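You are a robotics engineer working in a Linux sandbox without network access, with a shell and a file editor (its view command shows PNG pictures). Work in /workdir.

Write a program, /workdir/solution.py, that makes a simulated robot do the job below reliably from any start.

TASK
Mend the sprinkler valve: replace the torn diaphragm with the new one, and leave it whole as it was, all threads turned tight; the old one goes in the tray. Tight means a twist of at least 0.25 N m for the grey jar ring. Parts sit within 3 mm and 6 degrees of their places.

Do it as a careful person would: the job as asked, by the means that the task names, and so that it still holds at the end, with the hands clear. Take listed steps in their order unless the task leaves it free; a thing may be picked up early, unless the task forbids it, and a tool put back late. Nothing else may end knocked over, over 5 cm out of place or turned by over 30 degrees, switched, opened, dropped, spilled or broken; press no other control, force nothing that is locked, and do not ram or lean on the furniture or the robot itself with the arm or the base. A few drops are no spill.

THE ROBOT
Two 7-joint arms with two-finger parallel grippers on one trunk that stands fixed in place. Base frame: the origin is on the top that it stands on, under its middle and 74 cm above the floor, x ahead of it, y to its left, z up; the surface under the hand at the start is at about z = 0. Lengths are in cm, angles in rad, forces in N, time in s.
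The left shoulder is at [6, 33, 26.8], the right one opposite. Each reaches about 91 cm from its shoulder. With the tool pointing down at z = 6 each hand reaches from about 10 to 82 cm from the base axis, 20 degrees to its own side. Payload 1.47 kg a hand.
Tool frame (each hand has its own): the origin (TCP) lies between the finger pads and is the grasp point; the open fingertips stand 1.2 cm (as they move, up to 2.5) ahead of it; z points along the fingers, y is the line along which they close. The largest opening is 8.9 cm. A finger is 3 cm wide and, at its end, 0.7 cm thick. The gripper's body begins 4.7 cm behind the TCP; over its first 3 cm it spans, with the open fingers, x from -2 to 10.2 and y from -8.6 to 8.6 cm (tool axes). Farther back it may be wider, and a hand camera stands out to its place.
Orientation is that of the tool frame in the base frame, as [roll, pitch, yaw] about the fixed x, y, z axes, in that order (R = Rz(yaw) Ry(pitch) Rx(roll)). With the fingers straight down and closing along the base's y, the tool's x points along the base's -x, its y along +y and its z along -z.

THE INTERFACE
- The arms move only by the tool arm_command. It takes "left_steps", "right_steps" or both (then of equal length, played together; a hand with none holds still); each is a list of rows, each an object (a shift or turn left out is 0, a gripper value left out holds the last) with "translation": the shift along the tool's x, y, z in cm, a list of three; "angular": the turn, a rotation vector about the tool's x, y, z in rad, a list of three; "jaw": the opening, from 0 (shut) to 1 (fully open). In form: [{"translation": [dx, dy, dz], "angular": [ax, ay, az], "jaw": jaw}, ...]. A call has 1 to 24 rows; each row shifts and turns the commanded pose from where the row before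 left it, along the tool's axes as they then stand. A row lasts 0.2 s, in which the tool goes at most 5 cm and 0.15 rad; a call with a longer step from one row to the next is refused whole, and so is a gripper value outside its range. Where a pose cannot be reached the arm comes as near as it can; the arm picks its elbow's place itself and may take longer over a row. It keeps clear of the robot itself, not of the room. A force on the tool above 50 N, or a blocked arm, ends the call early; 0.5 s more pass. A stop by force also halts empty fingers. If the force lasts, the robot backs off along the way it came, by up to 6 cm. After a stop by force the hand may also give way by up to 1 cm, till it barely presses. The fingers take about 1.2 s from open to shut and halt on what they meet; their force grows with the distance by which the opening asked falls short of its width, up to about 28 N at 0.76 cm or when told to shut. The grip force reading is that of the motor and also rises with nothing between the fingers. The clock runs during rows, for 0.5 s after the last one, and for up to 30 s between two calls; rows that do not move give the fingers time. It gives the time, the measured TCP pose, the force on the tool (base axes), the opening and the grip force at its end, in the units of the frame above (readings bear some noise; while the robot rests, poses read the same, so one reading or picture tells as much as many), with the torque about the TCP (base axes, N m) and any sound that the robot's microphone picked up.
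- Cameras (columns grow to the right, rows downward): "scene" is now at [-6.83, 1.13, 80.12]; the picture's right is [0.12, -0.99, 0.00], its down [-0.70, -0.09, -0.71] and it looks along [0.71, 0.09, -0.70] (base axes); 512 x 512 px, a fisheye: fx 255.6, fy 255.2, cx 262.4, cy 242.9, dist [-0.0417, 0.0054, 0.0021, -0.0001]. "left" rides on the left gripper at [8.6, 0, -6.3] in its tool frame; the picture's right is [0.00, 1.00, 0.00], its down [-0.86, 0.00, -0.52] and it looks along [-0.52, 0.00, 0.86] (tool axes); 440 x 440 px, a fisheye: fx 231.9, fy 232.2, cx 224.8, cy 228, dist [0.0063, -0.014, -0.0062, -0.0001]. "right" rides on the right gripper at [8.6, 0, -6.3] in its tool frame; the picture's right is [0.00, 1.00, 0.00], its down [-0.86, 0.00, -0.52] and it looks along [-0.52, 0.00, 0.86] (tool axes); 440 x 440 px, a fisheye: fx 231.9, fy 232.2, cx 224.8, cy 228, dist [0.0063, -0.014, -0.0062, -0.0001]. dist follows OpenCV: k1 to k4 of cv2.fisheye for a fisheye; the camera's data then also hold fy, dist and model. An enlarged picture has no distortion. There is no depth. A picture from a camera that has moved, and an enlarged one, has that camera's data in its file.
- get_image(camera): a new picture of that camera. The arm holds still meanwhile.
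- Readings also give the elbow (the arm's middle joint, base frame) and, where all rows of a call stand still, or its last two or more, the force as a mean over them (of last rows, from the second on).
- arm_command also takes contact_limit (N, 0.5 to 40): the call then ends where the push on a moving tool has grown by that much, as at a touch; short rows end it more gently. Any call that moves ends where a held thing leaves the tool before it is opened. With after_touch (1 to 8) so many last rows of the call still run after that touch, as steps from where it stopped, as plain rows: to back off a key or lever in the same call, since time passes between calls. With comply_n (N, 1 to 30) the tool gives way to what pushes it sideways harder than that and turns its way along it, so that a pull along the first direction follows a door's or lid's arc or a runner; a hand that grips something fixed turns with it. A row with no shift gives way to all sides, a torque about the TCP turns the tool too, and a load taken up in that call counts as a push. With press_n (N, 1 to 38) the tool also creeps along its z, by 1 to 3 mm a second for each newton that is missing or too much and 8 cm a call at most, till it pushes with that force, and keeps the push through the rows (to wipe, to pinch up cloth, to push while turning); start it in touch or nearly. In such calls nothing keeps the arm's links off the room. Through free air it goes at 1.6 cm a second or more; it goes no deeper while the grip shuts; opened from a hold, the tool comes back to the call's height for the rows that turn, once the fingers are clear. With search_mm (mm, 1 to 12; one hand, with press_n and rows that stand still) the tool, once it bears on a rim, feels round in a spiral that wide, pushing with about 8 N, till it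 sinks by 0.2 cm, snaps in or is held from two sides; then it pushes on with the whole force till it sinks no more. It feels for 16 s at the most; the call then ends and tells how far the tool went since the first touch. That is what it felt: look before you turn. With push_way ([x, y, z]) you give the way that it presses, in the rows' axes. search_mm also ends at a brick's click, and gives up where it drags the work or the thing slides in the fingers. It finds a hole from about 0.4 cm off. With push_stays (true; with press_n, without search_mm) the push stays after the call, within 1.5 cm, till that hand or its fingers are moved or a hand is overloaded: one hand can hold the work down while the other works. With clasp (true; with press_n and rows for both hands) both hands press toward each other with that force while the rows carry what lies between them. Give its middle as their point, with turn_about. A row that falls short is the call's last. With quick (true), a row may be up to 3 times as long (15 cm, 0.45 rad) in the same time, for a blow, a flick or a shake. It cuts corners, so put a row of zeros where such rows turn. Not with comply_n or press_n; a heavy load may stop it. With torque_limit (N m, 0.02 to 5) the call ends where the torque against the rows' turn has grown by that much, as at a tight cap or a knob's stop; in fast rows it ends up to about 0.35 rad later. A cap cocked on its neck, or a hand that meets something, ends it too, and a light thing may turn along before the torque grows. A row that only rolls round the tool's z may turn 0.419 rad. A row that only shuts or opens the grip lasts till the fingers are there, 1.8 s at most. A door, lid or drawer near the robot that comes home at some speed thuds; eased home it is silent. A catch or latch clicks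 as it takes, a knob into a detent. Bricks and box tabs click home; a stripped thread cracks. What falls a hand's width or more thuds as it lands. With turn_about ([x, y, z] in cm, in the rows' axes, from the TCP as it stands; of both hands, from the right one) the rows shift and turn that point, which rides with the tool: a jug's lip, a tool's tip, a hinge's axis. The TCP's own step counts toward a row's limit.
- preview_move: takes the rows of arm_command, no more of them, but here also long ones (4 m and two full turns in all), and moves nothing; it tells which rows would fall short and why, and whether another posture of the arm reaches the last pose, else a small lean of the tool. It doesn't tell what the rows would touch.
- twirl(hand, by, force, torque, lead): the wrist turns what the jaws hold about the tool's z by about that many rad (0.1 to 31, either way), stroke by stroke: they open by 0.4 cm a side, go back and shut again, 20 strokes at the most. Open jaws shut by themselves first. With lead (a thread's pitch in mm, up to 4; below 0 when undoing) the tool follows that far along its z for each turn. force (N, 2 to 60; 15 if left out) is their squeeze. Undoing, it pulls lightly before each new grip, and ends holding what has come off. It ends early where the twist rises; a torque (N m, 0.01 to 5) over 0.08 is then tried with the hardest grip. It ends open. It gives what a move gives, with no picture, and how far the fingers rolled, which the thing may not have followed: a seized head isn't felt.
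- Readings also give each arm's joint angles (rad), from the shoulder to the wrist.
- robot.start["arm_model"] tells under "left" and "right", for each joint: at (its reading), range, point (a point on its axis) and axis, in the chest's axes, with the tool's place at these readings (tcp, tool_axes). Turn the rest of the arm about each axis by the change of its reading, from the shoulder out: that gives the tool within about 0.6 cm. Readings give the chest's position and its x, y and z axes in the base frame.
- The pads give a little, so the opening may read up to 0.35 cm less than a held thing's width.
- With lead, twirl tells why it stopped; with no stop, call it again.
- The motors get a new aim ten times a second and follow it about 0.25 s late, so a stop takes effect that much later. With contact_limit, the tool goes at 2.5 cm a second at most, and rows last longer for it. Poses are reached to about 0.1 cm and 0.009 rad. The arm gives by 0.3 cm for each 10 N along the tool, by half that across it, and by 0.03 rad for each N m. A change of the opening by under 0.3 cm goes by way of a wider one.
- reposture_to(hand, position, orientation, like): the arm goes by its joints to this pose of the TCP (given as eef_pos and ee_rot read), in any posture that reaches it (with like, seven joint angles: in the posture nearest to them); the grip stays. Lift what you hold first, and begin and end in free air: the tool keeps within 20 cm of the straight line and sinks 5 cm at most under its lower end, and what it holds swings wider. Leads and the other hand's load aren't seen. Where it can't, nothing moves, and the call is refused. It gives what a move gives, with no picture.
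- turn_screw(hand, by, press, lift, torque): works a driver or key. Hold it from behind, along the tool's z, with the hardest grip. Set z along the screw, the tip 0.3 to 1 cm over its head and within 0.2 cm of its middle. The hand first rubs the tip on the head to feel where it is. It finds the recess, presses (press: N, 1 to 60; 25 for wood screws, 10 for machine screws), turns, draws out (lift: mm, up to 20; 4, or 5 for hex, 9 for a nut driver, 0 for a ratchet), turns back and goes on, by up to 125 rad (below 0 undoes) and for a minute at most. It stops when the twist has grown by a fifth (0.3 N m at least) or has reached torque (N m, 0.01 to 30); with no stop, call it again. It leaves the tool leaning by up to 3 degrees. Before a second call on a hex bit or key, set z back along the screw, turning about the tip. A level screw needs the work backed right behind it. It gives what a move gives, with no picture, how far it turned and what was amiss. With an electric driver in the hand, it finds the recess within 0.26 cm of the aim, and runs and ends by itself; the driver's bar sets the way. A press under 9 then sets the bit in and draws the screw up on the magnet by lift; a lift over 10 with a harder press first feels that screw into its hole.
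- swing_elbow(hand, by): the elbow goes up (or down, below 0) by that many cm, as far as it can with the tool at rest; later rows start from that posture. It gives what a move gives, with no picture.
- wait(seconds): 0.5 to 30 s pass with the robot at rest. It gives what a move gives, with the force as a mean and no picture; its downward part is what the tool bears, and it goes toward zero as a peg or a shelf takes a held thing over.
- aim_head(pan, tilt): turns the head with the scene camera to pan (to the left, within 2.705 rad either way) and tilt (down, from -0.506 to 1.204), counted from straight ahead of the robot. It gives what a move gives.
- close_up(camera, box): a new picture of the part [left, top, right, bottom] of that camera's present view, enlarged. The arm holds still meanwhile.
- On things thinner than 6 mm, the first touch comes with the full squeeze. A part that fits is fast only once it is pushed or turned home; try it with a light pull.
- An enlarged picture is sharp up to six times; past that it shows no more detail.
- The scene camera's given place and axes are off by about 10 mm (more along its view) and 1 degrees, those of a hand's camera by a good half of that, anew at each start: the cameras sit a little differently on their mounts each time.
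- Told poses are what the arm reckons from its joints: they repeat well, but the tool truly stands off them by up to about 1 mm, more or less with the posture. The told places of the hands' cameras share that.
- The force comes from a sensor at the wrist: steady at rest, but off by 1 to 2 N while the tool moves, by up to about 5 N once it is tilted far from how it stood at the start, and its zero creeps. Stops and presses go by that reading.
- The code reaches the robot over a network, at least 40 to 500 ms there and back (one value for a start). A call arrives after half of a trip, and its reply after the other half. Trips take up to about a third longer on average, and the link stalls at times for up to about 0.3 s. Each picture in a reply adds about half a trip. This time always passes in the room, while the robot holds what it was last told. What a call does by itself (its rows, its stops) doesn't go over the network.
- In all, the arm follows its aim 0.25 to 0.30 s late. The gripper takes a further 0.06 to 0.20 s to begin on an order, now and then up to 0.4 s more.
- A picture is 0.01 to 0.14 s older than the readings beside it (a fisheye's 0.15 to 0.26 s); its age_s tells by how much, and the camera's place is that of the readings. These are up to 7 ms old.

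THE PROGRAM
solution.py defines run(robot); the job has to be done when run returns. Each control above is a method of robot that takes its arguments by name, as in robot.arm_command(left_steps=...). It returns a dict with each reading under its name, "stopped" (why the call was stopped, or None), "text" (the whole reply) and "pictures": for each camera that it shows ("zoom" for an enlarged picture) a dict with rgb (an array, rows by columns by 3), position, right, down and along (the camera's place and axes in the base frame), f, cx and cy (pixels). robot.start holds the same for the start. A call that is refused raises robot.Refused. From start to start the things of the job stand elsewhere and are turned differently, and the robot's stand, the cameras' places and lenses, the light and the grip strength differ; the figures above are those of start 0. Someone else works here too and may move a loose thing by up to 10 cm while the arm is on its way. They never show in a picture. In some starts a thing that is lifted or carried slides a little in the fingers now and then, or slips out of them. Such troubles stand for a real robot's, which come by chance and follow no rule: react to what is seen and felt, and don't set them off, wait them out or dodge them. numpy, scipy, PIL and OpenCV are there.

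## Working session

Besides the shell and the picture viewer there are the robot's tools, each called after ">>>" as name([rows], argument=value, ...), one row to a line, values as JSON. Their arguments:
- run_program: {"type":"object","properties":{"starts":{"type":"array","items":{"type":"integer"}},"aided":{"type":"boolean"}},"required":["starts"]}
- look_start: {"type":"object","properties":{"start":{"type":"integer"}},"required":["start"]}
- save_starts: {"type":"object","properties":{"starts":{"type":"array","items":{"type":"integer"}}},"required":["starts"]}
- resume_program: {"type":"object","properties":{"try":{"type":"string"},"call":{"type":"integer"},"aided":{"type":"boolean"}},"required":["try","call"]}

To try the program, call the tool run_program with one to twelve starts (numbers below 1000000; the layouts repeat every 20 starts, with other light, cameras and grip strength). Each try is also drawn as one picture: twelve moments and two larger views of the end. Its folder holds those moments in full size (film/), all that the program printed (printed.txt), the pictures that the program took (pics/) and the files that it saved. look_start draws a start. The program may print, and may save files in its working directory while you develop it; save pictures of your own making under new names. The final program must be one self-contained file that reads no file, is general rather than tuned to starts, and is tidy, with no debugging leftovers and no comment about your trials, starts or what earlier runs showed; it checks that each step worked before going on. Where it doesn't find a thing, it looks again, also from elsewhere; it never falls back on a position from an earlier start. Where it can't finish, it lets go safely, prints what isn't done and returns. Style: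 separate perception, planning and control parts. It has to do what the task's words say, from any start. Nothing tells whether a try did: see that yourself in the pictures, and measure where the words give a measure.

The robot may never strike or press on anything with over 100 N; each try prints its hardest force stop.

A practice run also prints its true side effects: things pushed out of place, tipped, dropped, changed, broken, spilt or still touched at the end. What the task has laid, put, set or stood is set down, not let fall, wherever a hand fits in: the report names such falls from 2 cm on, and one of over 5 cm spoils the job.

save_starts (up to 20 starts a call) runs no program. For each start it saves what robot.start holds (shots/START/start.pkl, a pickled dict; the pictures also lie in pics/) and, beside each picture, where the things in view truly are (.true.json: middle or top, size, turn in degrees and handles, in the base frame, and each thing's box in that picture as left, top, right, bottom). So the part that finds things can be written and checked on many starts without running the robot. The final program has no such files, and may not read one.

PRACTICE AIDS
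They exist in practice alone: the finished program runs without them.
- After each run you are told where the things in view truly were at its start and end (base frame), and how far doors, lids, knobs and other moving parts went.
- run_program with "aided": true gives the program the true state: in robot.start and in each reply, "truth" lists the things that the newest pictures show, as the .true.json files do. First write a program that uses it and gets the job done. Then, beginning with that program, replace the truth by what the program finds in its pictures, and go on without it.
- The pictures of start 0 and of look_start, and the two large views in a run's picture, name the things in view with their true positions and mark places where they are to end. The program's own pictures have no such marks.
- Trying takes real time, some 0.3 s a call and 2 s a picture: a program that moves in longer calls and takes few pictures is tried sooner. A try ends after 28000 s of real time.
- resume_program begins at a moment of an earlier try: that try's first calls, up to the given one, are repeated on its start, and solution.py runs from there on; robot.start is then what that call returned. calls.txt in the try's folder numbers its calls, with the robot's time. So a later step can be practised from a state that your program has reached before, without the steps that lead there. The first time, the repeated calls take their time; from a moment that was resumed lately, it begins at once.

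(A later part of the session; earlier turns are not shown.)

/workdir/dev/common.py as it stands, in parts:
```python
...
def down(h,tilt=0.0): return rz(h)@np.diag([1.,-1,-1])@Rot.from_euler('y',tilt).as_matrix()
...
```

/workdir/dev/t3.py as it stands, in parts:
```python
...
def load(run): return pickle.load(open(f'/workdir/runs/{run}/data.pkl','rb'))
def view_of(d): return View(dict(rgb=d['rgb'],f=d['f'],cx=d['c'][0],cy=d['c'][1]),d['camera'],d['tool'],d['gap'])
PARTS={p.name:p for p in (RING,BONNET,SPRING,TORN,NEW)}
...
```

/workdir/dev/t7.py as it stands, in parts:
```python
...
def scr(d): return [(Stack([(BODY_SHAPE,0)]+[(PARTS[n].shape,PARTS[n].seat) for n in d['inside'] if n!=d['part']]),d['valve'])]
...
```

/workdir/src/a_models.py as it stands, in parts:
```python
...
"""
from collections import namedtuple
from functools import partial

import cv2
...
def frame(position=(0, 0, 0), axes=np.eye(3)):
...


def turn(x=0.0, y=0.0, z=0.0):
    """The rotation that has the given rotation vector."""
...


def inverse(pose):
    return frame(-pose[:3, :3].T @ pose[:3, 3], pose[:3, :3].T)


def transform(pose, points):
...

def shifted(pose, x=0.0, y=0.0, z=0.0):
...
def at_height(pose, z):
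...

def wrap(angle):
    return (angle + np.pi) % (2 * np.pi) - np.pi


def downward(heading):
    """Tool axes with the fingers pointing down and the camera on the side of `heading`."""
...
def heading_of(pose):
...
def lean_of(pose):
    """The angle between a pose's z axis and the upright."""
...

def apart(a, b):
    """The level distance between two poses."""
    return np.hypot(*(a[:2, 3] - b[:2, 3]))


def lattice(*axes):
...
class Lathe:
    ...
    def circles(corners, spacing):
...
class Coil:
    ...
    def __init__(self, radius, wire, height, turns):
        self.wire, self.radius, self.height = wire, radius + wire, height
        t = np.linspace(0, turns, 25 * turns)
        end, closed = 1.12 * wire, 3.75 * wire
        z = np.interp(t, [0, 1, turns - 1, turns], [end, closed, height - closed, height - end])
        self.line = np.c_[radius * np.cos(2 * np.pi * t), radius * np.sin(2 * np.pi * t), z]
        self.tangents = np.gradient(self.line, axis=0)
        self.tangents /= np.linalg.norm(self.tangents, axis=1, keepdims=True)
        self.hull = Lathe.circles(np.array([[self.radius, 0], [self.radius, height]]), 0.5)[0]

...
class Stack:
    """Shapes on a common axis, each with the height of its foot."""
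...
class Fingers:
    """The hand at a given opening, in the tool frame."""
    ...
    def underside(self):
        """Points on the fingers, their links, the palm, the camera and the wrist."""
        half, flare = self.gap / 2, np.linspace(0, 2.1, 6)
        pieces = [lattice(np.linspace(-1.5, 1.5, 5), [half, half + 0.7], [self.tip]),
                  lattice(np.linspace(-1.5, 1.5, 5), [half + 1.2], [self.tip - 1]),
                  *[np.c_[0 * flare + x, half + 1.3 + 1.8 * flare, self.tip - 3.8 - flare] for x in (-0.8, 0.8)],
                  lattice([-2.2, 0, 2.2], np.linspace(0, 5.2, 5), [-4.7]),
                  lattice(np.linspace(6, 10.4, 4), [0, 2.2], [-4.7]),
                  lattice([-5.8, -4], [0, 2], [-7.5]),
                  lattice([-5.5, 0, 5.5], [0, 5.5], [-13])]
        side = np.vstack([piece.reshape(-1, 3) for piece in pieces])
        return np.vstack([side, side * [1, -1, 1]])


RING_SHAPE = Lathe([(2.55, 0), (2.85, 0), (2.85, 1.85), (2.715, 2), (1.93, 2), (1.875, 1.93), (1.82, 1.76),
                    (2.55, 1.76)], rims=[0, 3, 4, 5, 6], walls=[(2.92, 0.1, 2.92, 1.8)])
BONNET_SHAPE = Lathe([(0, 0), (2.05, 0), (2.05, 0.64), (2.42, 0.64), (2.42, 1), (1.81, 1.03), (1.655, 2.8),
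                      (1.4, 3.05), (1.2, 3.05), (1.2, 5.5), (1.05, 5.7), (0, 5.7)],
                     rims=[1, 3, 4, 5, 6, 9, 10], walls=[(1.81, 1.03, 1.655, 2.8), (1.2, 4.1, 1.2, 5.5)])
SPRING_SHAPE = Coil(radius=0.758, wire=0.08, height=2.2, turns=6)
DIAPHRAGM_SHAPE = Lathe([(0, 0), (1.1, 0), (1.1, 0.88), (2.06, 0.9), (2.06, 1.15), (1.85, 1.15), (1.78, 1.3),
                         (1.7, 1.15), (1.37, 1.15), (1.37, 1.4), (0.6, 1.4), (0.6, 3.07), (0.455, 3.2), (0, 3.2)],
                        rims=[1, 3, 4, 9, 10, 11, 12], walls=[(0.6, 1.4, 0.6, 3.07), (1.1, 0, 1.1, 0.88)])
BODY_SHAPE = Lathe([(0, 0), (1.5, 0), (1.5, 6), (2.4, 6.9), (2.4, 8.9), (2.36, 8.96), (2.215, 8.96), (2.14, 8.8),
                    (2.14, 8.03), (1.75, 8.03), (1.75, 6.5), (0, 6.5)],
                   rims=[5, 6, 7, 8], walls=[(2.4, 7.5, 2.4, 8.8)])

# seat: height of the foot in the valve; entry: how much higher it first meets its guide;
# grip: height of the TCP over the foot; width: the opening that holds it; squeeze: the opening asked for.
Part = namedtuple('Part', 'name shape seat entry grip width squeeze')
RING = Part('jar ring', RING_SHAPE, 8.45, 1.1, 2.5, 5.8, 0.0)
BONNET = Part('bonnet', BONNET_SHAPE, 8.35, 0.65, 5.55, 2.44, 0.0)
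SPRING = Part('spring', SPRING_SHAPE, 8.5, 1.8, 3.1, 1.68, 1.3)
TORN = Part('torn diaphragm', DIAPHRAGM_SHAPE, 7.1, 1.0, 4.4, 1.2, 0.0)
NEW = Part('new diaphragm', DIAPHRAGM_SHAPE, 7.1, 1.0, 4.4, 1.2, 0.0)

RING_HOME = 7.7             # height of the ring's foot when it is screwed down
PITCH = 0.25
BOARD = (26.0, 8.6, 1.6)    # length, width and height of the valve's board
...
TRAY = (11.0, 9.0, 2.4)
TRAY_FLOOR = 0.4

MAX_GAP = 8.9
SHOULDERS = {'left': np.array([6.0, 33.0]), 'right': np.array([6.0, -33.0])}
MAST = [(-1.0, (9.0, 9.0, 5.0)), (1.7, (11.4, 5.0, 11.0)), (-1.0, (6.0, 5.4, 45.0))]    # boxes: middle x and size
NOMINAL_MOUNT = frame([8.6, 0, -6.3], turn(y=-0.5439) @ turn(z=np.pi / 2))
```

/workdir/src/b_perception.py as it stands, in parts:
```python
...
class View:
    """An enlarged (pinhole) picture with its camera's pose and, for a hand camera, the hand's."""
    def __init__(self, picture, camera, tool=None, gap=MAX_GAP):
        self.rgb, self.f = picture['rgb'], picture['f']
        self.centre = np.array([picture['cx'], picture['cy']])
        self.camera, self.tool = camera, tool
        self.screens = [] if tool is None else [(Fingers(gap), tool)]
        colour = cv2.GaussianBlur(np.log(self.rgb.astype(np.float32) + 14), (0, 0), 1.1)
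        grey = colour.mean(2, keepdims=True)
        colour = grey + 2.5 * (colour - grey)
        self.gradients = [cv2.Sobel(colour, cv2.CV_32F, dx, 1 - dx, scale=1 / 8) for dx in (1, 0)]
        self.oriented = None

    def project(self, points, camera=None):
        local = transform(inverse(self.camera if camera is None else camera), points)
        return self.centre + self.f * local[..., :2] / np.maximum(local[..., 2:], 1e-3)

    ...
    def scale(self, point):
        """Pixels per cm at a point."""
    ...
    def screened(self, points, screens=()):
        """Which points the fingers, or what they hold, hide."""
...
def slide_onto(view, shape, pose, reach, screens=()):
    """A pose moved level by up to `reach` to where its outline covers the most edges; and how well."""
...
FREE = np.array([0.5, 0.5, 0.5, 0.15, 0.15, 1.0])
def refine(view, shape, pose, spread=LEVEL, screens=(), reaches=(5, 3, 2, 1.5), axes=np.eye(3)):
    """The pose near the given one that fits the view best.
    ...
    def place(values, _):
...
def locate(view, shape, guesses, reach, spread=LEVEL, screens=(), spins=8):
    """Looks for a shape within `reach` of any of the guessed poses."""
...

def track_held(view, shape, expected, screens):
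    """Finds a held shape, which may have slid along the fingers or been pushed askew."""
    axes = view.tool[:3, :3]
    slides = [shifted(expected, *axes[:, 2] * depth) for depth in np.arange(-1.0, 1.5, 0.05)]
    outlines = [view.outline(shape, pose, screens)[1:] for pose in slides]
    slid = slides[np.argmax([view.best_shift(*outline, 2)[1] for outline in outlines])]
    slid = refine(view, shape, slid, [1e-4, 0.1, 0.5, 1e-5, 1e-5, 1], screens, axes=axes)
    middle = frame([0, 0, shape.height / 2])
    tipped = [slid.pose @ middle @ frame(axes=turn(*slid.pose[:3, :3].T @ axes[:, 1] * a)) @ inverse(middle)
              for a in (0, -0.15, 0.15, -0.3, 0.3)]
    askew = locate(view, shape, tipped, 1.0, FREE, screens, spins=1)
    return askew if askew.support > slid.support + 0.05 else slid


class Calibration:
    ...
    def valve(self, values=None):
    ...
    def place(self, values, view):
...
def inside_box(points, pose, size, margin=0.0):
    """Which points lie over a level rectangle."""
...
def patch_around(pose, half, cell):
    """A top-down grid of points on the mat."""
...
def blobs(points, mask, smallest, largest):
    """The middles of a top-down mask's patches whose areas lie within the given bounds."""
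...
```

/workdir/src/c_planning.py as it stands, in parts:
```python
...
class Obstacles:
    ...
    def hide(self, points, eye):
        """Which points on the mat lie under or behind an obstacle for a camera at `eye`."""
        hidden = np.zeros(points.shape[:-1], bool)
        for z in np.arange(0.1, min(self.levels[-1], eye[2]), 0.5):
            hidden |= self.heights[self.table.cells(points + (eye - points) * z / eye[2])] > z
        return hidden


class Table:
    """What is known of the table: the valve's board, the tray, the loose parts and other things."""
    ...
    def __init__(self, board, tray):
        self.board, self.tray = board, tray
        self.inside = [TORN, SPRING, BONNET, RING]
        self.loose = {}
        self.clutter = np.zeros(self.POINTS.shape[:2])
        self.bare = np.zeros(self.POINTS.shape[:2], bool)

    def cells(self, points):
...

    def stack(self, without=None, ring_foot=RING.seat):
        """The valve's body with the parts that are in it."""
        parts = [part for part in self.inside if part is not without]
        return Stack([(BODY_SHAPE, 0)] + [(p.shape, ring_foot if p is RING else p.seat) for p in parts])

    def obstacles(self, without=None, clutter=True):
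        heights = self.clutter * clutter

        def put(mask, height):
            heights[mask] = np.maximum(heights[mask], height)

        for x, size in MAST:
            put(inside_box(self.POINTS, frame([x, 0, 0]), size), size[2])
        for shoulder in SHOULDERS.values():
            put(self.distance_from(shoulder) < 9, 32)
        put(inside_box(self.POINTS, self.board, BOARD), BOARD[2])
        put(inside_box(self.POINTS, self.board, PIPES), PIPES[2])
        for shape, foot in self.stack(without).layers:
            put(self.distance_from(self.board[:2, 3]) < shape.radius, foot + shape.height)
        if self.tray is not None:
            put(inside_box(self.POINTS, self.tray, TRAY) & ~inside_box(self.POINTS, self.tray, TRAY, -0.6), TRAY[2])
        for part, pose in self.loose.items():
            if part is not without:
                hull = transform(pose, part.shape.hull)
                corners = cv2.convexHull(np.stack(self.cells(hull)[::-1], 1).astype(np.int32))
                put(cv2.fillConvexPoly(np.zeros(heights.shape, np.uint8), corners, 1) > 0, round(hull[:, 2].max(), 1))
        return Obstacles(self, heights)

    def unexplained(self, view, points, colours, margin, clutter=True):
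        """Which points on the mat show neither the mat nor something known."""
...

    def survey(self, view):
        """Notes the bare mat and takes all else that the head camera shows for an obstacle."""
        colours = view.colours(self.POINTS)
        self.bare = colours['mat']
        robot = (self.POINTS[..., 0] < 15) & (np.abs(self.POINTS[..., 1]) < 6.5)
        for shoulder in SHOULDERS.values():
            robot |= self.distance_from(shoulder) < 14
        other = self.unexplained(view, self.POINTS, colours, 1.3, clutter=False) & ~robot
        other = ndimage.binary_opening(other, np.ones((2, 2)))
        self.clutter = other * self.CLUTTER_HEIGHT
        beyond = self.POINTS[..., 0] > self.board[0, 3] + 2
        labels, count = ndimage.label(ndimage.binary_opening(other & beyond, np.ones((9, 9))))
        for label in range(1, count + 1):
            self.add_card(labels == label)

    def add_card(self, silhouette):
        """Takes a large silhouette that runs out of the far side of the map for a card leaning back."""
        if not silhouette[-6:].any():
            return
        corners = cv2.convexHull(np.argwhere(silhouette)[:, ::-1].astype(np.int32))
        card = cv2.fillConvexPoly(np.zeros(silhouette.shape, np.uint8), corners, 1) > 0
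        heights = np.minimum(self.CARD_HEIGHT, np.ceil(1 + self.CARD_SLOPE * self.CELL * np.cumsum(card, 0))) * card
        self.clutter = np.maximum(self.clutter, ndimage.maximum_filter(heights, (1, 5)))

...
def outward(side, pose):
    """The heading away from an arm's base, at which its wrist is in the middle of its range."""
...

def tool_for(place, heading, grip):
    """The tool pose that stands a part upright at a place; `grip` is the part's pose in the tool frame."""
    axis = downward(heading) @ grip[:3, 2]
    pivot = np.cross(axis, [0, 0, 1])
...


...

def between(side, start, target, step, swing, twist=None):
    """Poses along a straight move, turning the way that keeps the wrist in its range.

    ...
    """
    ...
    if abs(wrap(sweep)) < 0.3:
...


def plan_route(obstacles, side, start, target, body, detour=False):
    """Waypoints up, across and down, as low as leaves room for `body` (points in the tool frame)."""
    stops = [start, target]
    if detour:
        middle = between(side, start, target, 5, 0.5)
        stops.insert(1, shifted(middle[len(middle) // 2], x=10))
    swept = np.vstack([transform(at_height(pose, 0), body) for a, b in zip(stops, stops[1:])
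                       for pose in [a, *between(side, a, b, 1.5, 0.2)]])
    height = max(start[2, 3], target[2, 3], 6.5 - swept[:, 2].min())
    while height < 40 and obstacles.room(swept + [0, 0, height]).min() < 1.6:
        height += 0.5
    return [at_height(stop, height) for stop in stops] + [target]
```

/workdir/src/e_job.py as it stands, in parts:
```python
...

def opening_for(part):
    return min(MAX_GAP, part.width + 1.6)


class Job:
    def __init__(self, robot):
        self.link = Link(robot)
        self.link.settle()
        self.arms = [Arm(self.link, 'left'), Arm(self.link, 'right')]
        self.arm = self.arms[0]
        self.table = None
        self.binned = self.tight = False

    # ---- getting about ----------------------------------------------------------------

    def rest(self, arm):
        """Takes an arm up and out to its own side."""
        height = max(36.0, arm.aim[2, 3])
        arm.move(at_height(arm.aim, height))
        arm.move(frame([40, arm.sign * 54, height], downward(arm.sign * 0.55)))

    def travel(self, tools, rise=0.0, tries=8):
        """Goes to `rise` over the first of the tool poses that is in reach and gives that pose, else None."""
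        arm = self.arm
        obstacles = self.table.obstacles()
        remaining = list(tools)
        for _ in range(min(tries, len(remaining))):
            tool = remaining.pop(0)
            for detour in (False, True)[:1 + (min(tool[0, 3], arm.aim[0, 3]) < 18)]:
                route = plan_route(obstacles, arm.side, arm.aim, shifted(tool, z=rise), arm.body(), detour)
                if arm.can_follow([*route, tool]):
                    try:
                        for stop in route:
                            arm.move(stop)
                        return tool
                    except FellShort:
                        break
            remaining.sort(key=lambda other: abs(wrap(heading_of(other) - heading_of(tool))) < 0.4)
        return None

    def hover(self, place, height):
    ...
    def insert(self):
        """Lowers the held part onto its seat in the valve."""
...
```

View /workdir/pics/a.png

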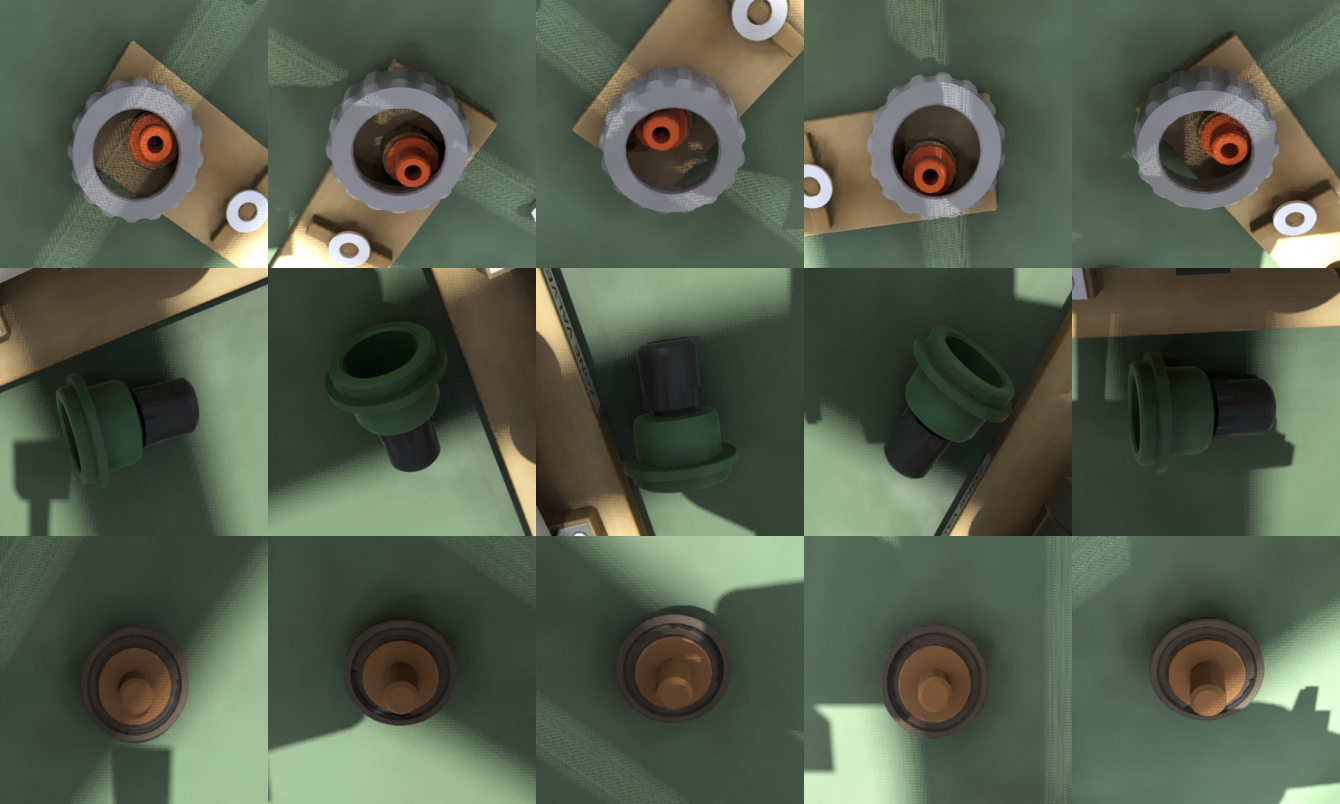

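```bash
cd /workdir && cp -r src dev/src_v2 && cat > dev/sub.py <<'E'
def sub(path,pairs):
    path='/workdir/src/'+path; s=open(path).read()
    for a,b in pairs:
        assert s.count(a)==1,(path,a,s.count(a))
        s=s.replace(a,b)
    open(path,'w').write(s)
def span(path,start,end,new):
    path='/workdir/src/'+path; s=open(path).read()
    assert s.count(start)==1,(start,s.count(start)); i=s.index(start); j=len(s) if end is None else s.index(end,i+1)
    open(path,'w').write(s[:i]+new+s[j:])
E
python - <<'E'
exec(open('dev/sub.py').read())
sub('a_models.py',[
("from collections import namedtuple\nfrom functools import partial\n","from collections import Counter, namedtuple\nfrom functools import lru_cache, partial\n"),
('''def inverse(pose):''','''def tipping(start, end):
    """The least rotation that takes one unit vector to another."""
    pivot = np.cross(start, end) + [0, 1e-12, 0]
    return turn(*pivot / np.linalg.norm(pivot) * np.arccos(np.clip(np.dot(start, end), -1, 1)))


def inverse(pose):'''),
('''def wrap(angle):''','''def backed(tool, distance):
    """A tool pose drawn back along its fingers."""
    return tool @ frame([0, 0, -distance])


def wrap(angle):'''),
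('''def apart(a, b):''','''def tilt_of(tool):
    """The angle between a tool's fingers and straight down."""
    return np.pi - lean_of(tool)


def apart(a, b):'''),
('''                  lattice([-5.5, 0, 5.5], [0, 5.5], [-13])]''','''                  lattice([-5.5, 0, 5.5], [0, 5.5], [-13, -21, -29])]'''),
('''RING_SHAPE =''','''def middle_of(shape, pose):
    return transform(pose, [0, 0, shape.height / 2])


def bottom_of(shape, pose):
    return transform(pose, shape.hull)[:, 2].min()


def resting(shape, axes, point):
    """The pose with these axes in which a shape lies on a point, with its middle over it."""
    pose = frame(point - axes[:, 2] * shape.height / 2, axes)
    return shifted(pose, z=point[2] - bottom_of(shape, pose))


RING_SHAPE ='''),
("Lathe.circles(np.array([[self.radius, 0], [self.radius, height]]), 0.5)[0]","Lathe.circles(np.array([[self.radius, 0], [self.radius, height]]), 0.5)[0]"),
("""[(0, 0), (2.05, 0), (2.05, 0.64), (2.42, 0.64), (2.42, 1), (1.81, 1.03), (1.655, 2.8),
                      (1.4, 3.05), (1.2, 3.05), (1.2, 5.5), (1.05, 5.7), (0, 5.7)],
                     rims=[1, 3, 4, 5, 6, 9, 10], walls""","""[(0, 2), (1.55, 2), (1.55, 0), (2.05, 0), (2.05, 0.64), (2.42, 0.64), (2.42, 1), (1.81, 1.03),
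                      (1.655, 2.8), (1.4, 3.05), (1.2, 3.05), (1.2, 5.5), (1.05, 5.7), (0, 5.7)],
                     rims=[2, 3, 5, 6, 7, 8, 11, 12], walls"""),
])
span('a_models.py',"# seat: height","RING_HOME =",'''# seat: height of the foot in the valve; entry: how much higher it first meets its guide;
# grip: height of the TCP over the foot; width: the opening that holds it; squeeze: the opening asked for;
# handle: the stretch of its axis that is so wide; rests: the leans at which it can lie.
Part = namedtuple('Part', 'name shape seat entry grip width squeeze handle rests')
RING = Part('jar ring', RING_SHAPE, 8.45, 1.1, 2.5, 5.8, 0.0, (0.1, 1.8), (0, 1.57, 3.14))
BONNET = Part('bonnet', BONNET_SHAPE, 8.35, 0.65, 5.55, 2.44, 0.0, (3.1, 5.5), (0, 1.83, 3.14))
SPRING = Part('spring', SPRING_SHAPE, 8.5, 1.8, 3.1, 1.68, 1.3, (0.0, 2.2), (0, 1.57))
TORN = Part('torn diaphragm', DIAPHRAGM_SHAPE, 7.1, 1.0, 4.45, 1.2, 0.0, (1.4, 3.1), (0, 0.75, 2.22))
NEW = TORN._replace(name='new diaphragm')

''')
sub('b_perception.py',[
('''    def project(self, points, camera=None):''','''    def reduced(self, factor):
        """The same view with fewer pixels."""
        rgb = cv2.resize(self.rgb, None, fx=factor, fy=factor, interpolation=cv2.INTER_AREA)
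        cx, cy = (self.centre + 0.5) * factor - 0.5
        return View({'rgb': rgb, 'f': self.f * factor, 'cx': cx, 'cy': cy}, self.camera, self.tool, self.gap)

    def project(self, points, camera=None):'''),
("        self.camera, self.tool = camera, tool\n","        self.camera, self.tool, self.gap = camera, tool, gap\n"),
('''def track_held(''','''def locate_tumbled(view, part, point, reach, screens):
    """Looks for a part that lies on or near a point, turned any way."""
    shape = part.shape
    coarse = view.reduced(min(1.0, 45 / (max(shape.radius, shape.height / 2) * view.scale(point))))
    leans = [*part.rests, *np.arange(0.3, max(part.rests), 0.3)]
    guesses = [resting(shape, turn(z=yaw) @ turn(y=lean), point) for lean in leans
               for yaw in np.linspace(0, 2 * np.pi, max(1, round(26 * np.sin(lean))), endpoint=False)]
    tries = sorted((slide_onto(coarse, shape, guess, reach, screens) for guess in guesses), key=lambda t: -t[1])
    rough = sorted((refine(coarse, shape, pose, FREE, screens, (3, 2, 1.5)) for pose, _ in tries[:12]),
                   key=lambda sighting: -sighting.support)
    return locate(view, shape, [sighting.pose for sighting in rough[:3]], 0.4, FREE, screens)


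def track_held('''),
])
sub('c_planning.py',[
("np.ceil(1 + self.CARD_SLOPE * self.CELL * np.cumsum(card, 0))) * card","2 * np.ceil(0.5 + self.CARD_SLOPE * self.CELL * np.cumsum(card, 0) / 2)) * card"),
("        self.loose = {}\n","        self.ring_foot = RING_HOME\n        self.loose = {}     # the poses of the parts that lie about\n        self.lost = {}      # the places where parts were last known to be\n"),
('''    def stack(self, without=None, ring_foot=RING.seat):''','''    def foot_of(self, part):
        """The height of a part's foot in the valve."""
        return self.ring_foot if part is RING else part.seat

    def floor(self, point):
        """The height of the level surface under a point."""
        if self.tray is not None and inside_box(point, self.tray, TRAY):
            return TRAY_FLOOR
        return BOARD[2] * inside_box(point, self.board, BOARD)

    def stack(self, without=None):'''),
('''        parts = [part for part in self.inside if part is not without]
        return Stack([(BODY_SHAPE, 0)] + [(p.shape, ring_foot if p is RING else p.seat) for p in parts])''',
'''        return Stack([(BODY_SHAPE, 0)] + [(p.shape, self.foot_of(p)) for p in self.inside if p is not without])'''),
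('''        if self.tray is not None:
            put(inside_box(self.POINTS, self.tray, TRAY) & ~''','''        if self.tray is not None:
            put(inside_box(self.POINTS, self.tray, TRAY), TRAY_FLOOR)
            put(inside_box(self.POINTS, self.tray, TRAY) & ~'''),
('''    def survey(self, view):''','''    def strays(self, view, spot):
        """Points round a spot where something unknown lies on the mat, in the tray or on the board."""
        points = patch_around(spot, 16, 0.2)
        obstacles, eye = self.obstacles(), view.camera[:3, 3]
        layers = [(points, self.unexplained(view, points, view.colours(points), 0.5))]
        for pose, size, top, colour in ((self.tray, TRAY, TRAY_FLOOR, 'red'), (self.board, BOARD, BOARD[2], 'wood')):
            if pose is not None:
                raised = points + [0, 0, top]
                colours = view.colours(raised)
                open_to_view = inside_box(raised, pose, size, -0.4) & colours['shown'] & ~obstacles.hide(raised, eye)
                layers.append((raised, open_to_view & ~colours[colour]))
        return [blob for grid, odd in layers
                for blob in blobs(grid, ndimage.binary_closing(odd & ~view.screened(grid), iterations=2), 0.6, 70)]

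    def survey(self, view):'''),
('''        """Which points on the mat lie under or behind an obstacle for a camera at `eye`."""
        hidden = np.zeros(points.shape[:-1], bool)
        for z in np.arange(0.1, min(self.levels[-1], eye[2]), 0.5):
            hidden |= self.heights[self.table.cells(points + (eye - points) * z / eye[2])] > z''',
'''        """Which points of a level grid lie under or behind an obstacle for a camera at `eye`."""
        hidden, floor = np.zeros(points.shape[:-1], bool), points[0, 0, 2]
        for z in np.arange(floor + 0.1, min(self.levels[-1], eye[2]), 0.5):
            hidden |= self.heights[self.table.cells(points + (eye - points) * (z - floor) / (eye[2] - floor))] > z'''),
])
span('c_planning.py',"def tool_for(place","def between(",'''def opening_for(part):
    return min(MAX_GAP, part.width + 1.6)


def hand_for(part):
    """Points on the hand as it is before and after it takes hold of a part."""
    return np.vstack([Fingers(opening_for(part)).underside(), Fingers(part.width).underside()[:15]])


def plain_grip(part):
    """A part's pose in the tool frame when it is held from straight above."""
    return frame([0, 0, part.grip], np.diag([1.0, -1.0, -1.0]))


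def is_plain(part, grip):
    """Whether a part is held so that it can go into the valve."""
    return grip[2, 2] < -np.cos(0.2) and abs(grip[0, 3]) < 0.6 and -0.4 < grip[2, 3] - part.grip < 1.0


def tool_for(place, heading, grip):
    """The tool pose that holds a part upright at a place; `grip` is the part's pose in the tool frame."""
    axes = tipping(downward(heading) @ grip[:3, 2], [0, 0, 1]) @ downward(heading)
    return frame(place[:3, 3] - axes @ grip[:3, 3], axes)


def tool_to_stand(place, heading, part, grip):
    """The tool pose that sets a part on a place, as nearly upright as the hand can."""
    slant = np.arctan2(grip[0, 2], -grip[2, 2])
    axes = tool_for(place, heading, grip)[:3, :3]
    if not TILTS[0] <= slant <= TILTS[1]:
        axes = downward(heading) @ turn(y=np.clip(slant, *TILTS))
    tool = resting(part.shape, axes @ grip[:3, :3], place[:3, 3]) @ inverse(grip)
    return shifted(tool, z=max(0, place[2, 3] + 0.1 - transform(tool, hand_for(part))[:, 2].min()))


def tool_cost(obstacles, side, tool, hand, target):
    """How awkward a tool pose is: the hand needs room, its camera a view of `target` and the wrist some play."""
    room = obstacles.room(transform(tool, hand)).min()
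    sight = obstacles.room(np.linspace(target, (tool @ NOMINAL_MOUNT)[:3, 3], 12)[2:]).min()
    twist = abs(wrap(heading_of(tool) - outward(side, tool)))
    wrist = np.hypot(*(backed(tool, WRIST)[:2, 3] - SHOULDERS[side]))
    if room < 0.1 or (tilt_of(tool) > 0.3 and wrist < 24):
        return np.inf
    return 0.2 * twist + 2 * (twist > 2.6) - min(room, 2.0) - 0.5 * min(sight, 1.5)


def cheapest_first(costed):
    return [tool for cost, tool in sorted(costed, key=lambda pair: pair[0]) if np.isfinite(cost)]


def rank_placings(obstacles, side, place, part, grip):
    """Tool poses that stand a held part on a place, the best first."""
    tools = [tool_to_stand(place, outward(side, place) + twist, part, grip) for twist in np.linspace(-3, 3, 25)]
    target = place[:3, 3] + [0, 0, part.shape.height]
    return cheapest_first((tool_cost(obstacles, side, tool, hand_for(part), target), tool) for tool in tools)


def grasp_frames(pose):
    """A part's pose spun round its axis in steps, beginning with its y axis level."""
    axis = pose[:3, 2]
    level = frame(pose[:3, 3], turn(z=np.arctan2(axis[1], axis[0])) @ turn(y=lean_of(pose)))
    return [level @ frame(axes=turn(z=spin)) for spin in np.arange(24) * np.pi / 12]


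def rank_plain_grasps(obstacles, side, part, pose):
    """Tool poses that take a nearly upright part along its axis, the best first."""
    tools = [spun @ inverse(plain_grip(part)) for spun in grasp_frames(pose) if lean_of(pose) < 0.4]
    hand, top = hand_for(part), transform(pose, [0, 0, part.shape.height])
    return cheapest_first((tool_cost(obstacles, side, tool, hand, top), tool) for tool in tools
                          if transform(tool, hand)[:, 2].min() > 0.1)


@lru_cache(maxsize=None)
def slanted_grips(part):
    """For each slant of a part between the fingers: the places where it can be held, and what each costs.

    The cost is low for a long hold that lets the part be stood upright with the fingers off the table.
    """
    tip, hull = Fingers(part.width).tip, part.shape.hull
    handle = np.c_[np.zeros((12, 2)), np.linspace(*part.handle, 12)]
    bulges = hull[np.abs(hull[:, 1]) > part.width / 2 + 0.1]
    found = []
    for slant in np.radians(np.arange(-130, 131, 5)):
        axes = turn(y=-slant) @ plain_grip(part)[:3, :3]
        grips, costs = [], []
        for spot in lattice(np.arange(-1.8, 1.9, 0.3), [0.0], tip - np.arange(-0.3, 2.2, 0.3)).reshape(-1, 3):
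            grip = frame(spot - axes @ handle.mean(0), axes)
            (x, _, z), (bx, _, bz) = transform(grip, handle).T, transform(grip, bulges).T
            hold = np.mean((np.abs(x) < 1.4) & (z < tip - 0.1)) * np.ptp(part.handle)
            if hold > 0.7 and not ((np.abs(bx) < 1.7) & (bz < tip + 0.2)).any():
                stood = tool_to_stand(frame(), 0, part, grip) @ grip
                grips.append(grip)
                costs.append(3 * lean_of(stood) + 1.5 * bottom_of(part.shape, stood) - min(hold, 1.4))
        if grips:
            found.append((np.array([inverse(grip) for grip in grips]), np.array(costs)))
    return found


def rank_slanted_grasps(obstacles, side, part, pose):
    """Tool poses that take a part however it lies, those first that bring it nearest to upright."""
    hand, middle, costed = hand_for(part), middle_of(part.shape, pose), []
    for spun in grasp_frames(pose):
        for holds, costs in slanted_grips(part):
            tools = spun @ holds
            if tilt_of(tools[0]) > TILTS[1] + 0.02 or abs(tools[0, 2, 1]) > 0.3:
                continue
            points = hand @ tools[0, :3, :3].T + tools[:, None, :3, 3]
            free = (points[..., 2].min(1) > 0.12) & (obstacles.room(points).min(1) > 0.1)
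            if free.any():
                best = np.where(free, costs, np.inf).argmin()
                awkward = 0.3 * tool_cost(obstacles, side, tools[best], hand, middle) + abs(tools[0, 2, 1])
                costed.append((costs[best] + 0.5 * tilt_of(tools[0]) ** 2 + awkward, tools[best]))
    return cheapest_first(costed)


''')
span('c_planning.py',"def plan_route(",None,'''def plan_route(obstacles, side, start, target, body, detour=False):
    """Waypoints up, across and down, as low as leaves room for `body` (points in the tool frame).

    A tilted hand is brought upright for the way across.
    """
    ends = [frame(end[:3, 3], downward(heading_of(end))) if tilt_of(end) > 0.3 else end for end in (start, target)]
    stops = [start, *ends, target]
    if detour:
        middle = between(side, *ends, 5, 0.5)
        stops.insert(2, shifted(middle[len(middle) // 2], x=10))
    swept = np.vstack([transform(at_height(pose, 0), body) for a, b in zip(stops, stops[1:])
                       for pose in [a, *between(side, a, b, 1.5, 0.2)]])
    height = max(start[2, 3], target[2, 3], 6.5 - swept[:, 2].min())
    while height < 40 and obstacles.room(swept + [0, 0, height]).min() < 1.6:
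        height += 0.5
    route = [at_height(stop, height) for stop in stops] + [target]
    return [stop for before, stop in zip([start, *route], route) if not np.allclose(before, stop, atol=0.003)]


''')
sub('a_models.py',[("MAX_GAP = 8.9\n","MAX_GAP = 8.9\nWRIST = 25.0                # how far the wrist is behind the TCP\nTILTS = (-0.53, 0.96)       # how far the hand may tilt near the table, with its camera down and up\n")])
E
cat > dev/t8.py <<'E'
exec(open('/workdir/dev/t7.py').read().split("def job")[0])
for d in load('024_start5'):
    if 't' in d:
        v=view_of(d); part=PARTS[d['part']]; t0=time.process_time(); c=np.array(d['t']['centre'])
        s=locate_tumbled(v,part,np.r_[c[:2]+[1,-1],0],3,scr(d))
        print(d['n'],part.name,round(s.support,2),middle_of(part.shape,s.pose)-c,np.degrees(lean_of(s.pose)).round(1),round(time.process_time()-t0,1))
T=Table(frame([32.5,21,0],turn(z=np.pi/2)),frame([19,-3,0])); T.inside=[]
for part in (RING,BONNET,SPRING,NEW):
    for lean in part.rests[1:]:
        t0=time.process_time(); pose=resting(part.shape,turn(z=0.3)@turn(y=lean),np.array([36.,0,0]))
        tools=rank_slanted_grasps(T.obstacles(),'left',part,pose); print(part.name,np.degrees(lean).round(),len(tools),round(time.process_time()-t0,1))
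        for tool in tools[:2]:
            g=inverse(tool)@pose; st=tool_to_stand(frame(),0,part,g)
            print('   tilt',np.degrees(np.arcsin(tool[2,0])).round(),'handle mid',transform(g,[0,0,np.mean(part.handle)]),'stand tilt',np.degrees(np.arcsin(st[2,0])).round(),'lean',np.degrees(lean_of(st@g)).round(),'hang',bottom_of(part.shape,st@g).round(2))
E
python dev/t8.py
```

```text
Traceback (most recent call last):
  File "<stdin>", line 2, in <module>
  File "<string>", line 4, in sub
AssertionError: ('/workdir/src/a_models.py', 'RING_SHAPE =', 2)
Traceback (most recent call last):
  File "/workdir/dev/t8.py", line 5, in <module>
    s=locate_tumbled(v,part,np.r_[c[:2]+[1,-1],0],3,scr(d))
      ^^^^^^^^^^^^^^
NameError: name 'locate_tumbled' is not defined
```

```bash
cd /workdir && ls && ls src dev runs | head -100 && wc -l src/*.py && diff -r src dev/src_v2 && echo same && cat dev/build.sh && cat dev/sub.py
```

```text
__pycache__
dev
pics
runs
shots
solution.py
src
start0
dev:
build.sh
cal1.py
cal2.py
cal3.py
cal4.py
cal5.py
coil.pkl
common.py
dims.py
exp_tumble.py
fitcoil.py
fitcoil2.py
fitlathe.py
mont.py
odd.py
off.py
src_v1
src_v2
sub.py
t1.py
t2.py
t3.py
t4.py
t5.py
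t6.py
t7.py
t8.py
unw.py
vis.py

runs:
002_start1
003_start0
004_start0
005_start0
006_start0
007_start0
008_start0
009_start0
010_start0
011_start0
012_start0
013_start1
013_start10
013_start11
013_start15
013_start16
013_start2
013_start4
013_start5
013_start7
013_start8
014_start0
015_start0
016_start0
017_start0
018_start0
019_start0
020_start0
021_start1
021_start11
021_start2
021_start4
021_start5
021_start8
022_start11
023_start10
023_start11
023_start12
023_start13
023_start14
023_start16
023_start17
023_start2
023_start3
023_start6
023_start8
023_start9
024_start2
024_start22
024_start25
024_start5

src:
a_models.py
b_perception.py
c_planning.py
d_control.py
e_job.py
z_debug.py
  247 src/a_models.py
  321 src/b_perception.py
  186 src/c_planning.py
  176 src/d_control.py
  428 src/e_job.py
   72 src/z_debug.py
 1430 total
same
#!/bin/sh
cd /workdir; if [ "$1" = final ]; then cat src/[a-y]_*.py > solution.py; else cat src/[a-z]_*.py > solution.py; fi; python -m py_compile solution.py; wc -l solution.py
def sub(path,pairs):
    path='/workdir/src/'+path; s=open(path).read()
    for a,b in pairs:
        assert s.count(a)==1,(path,a,s.count(a))
        s=s.replace(a,b)
    open(path,'w').write(s)
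def span(path,start,end,new):
    path='/workdir/src/'+path; s=open(path).read()
    assert s.count(start)==1,(start,s.count(start)); i=s.index(start); j=len(s) if end is None else s.index(end,i+1)
    open(path,'w').write(s[:i]+new+s[j:])
```

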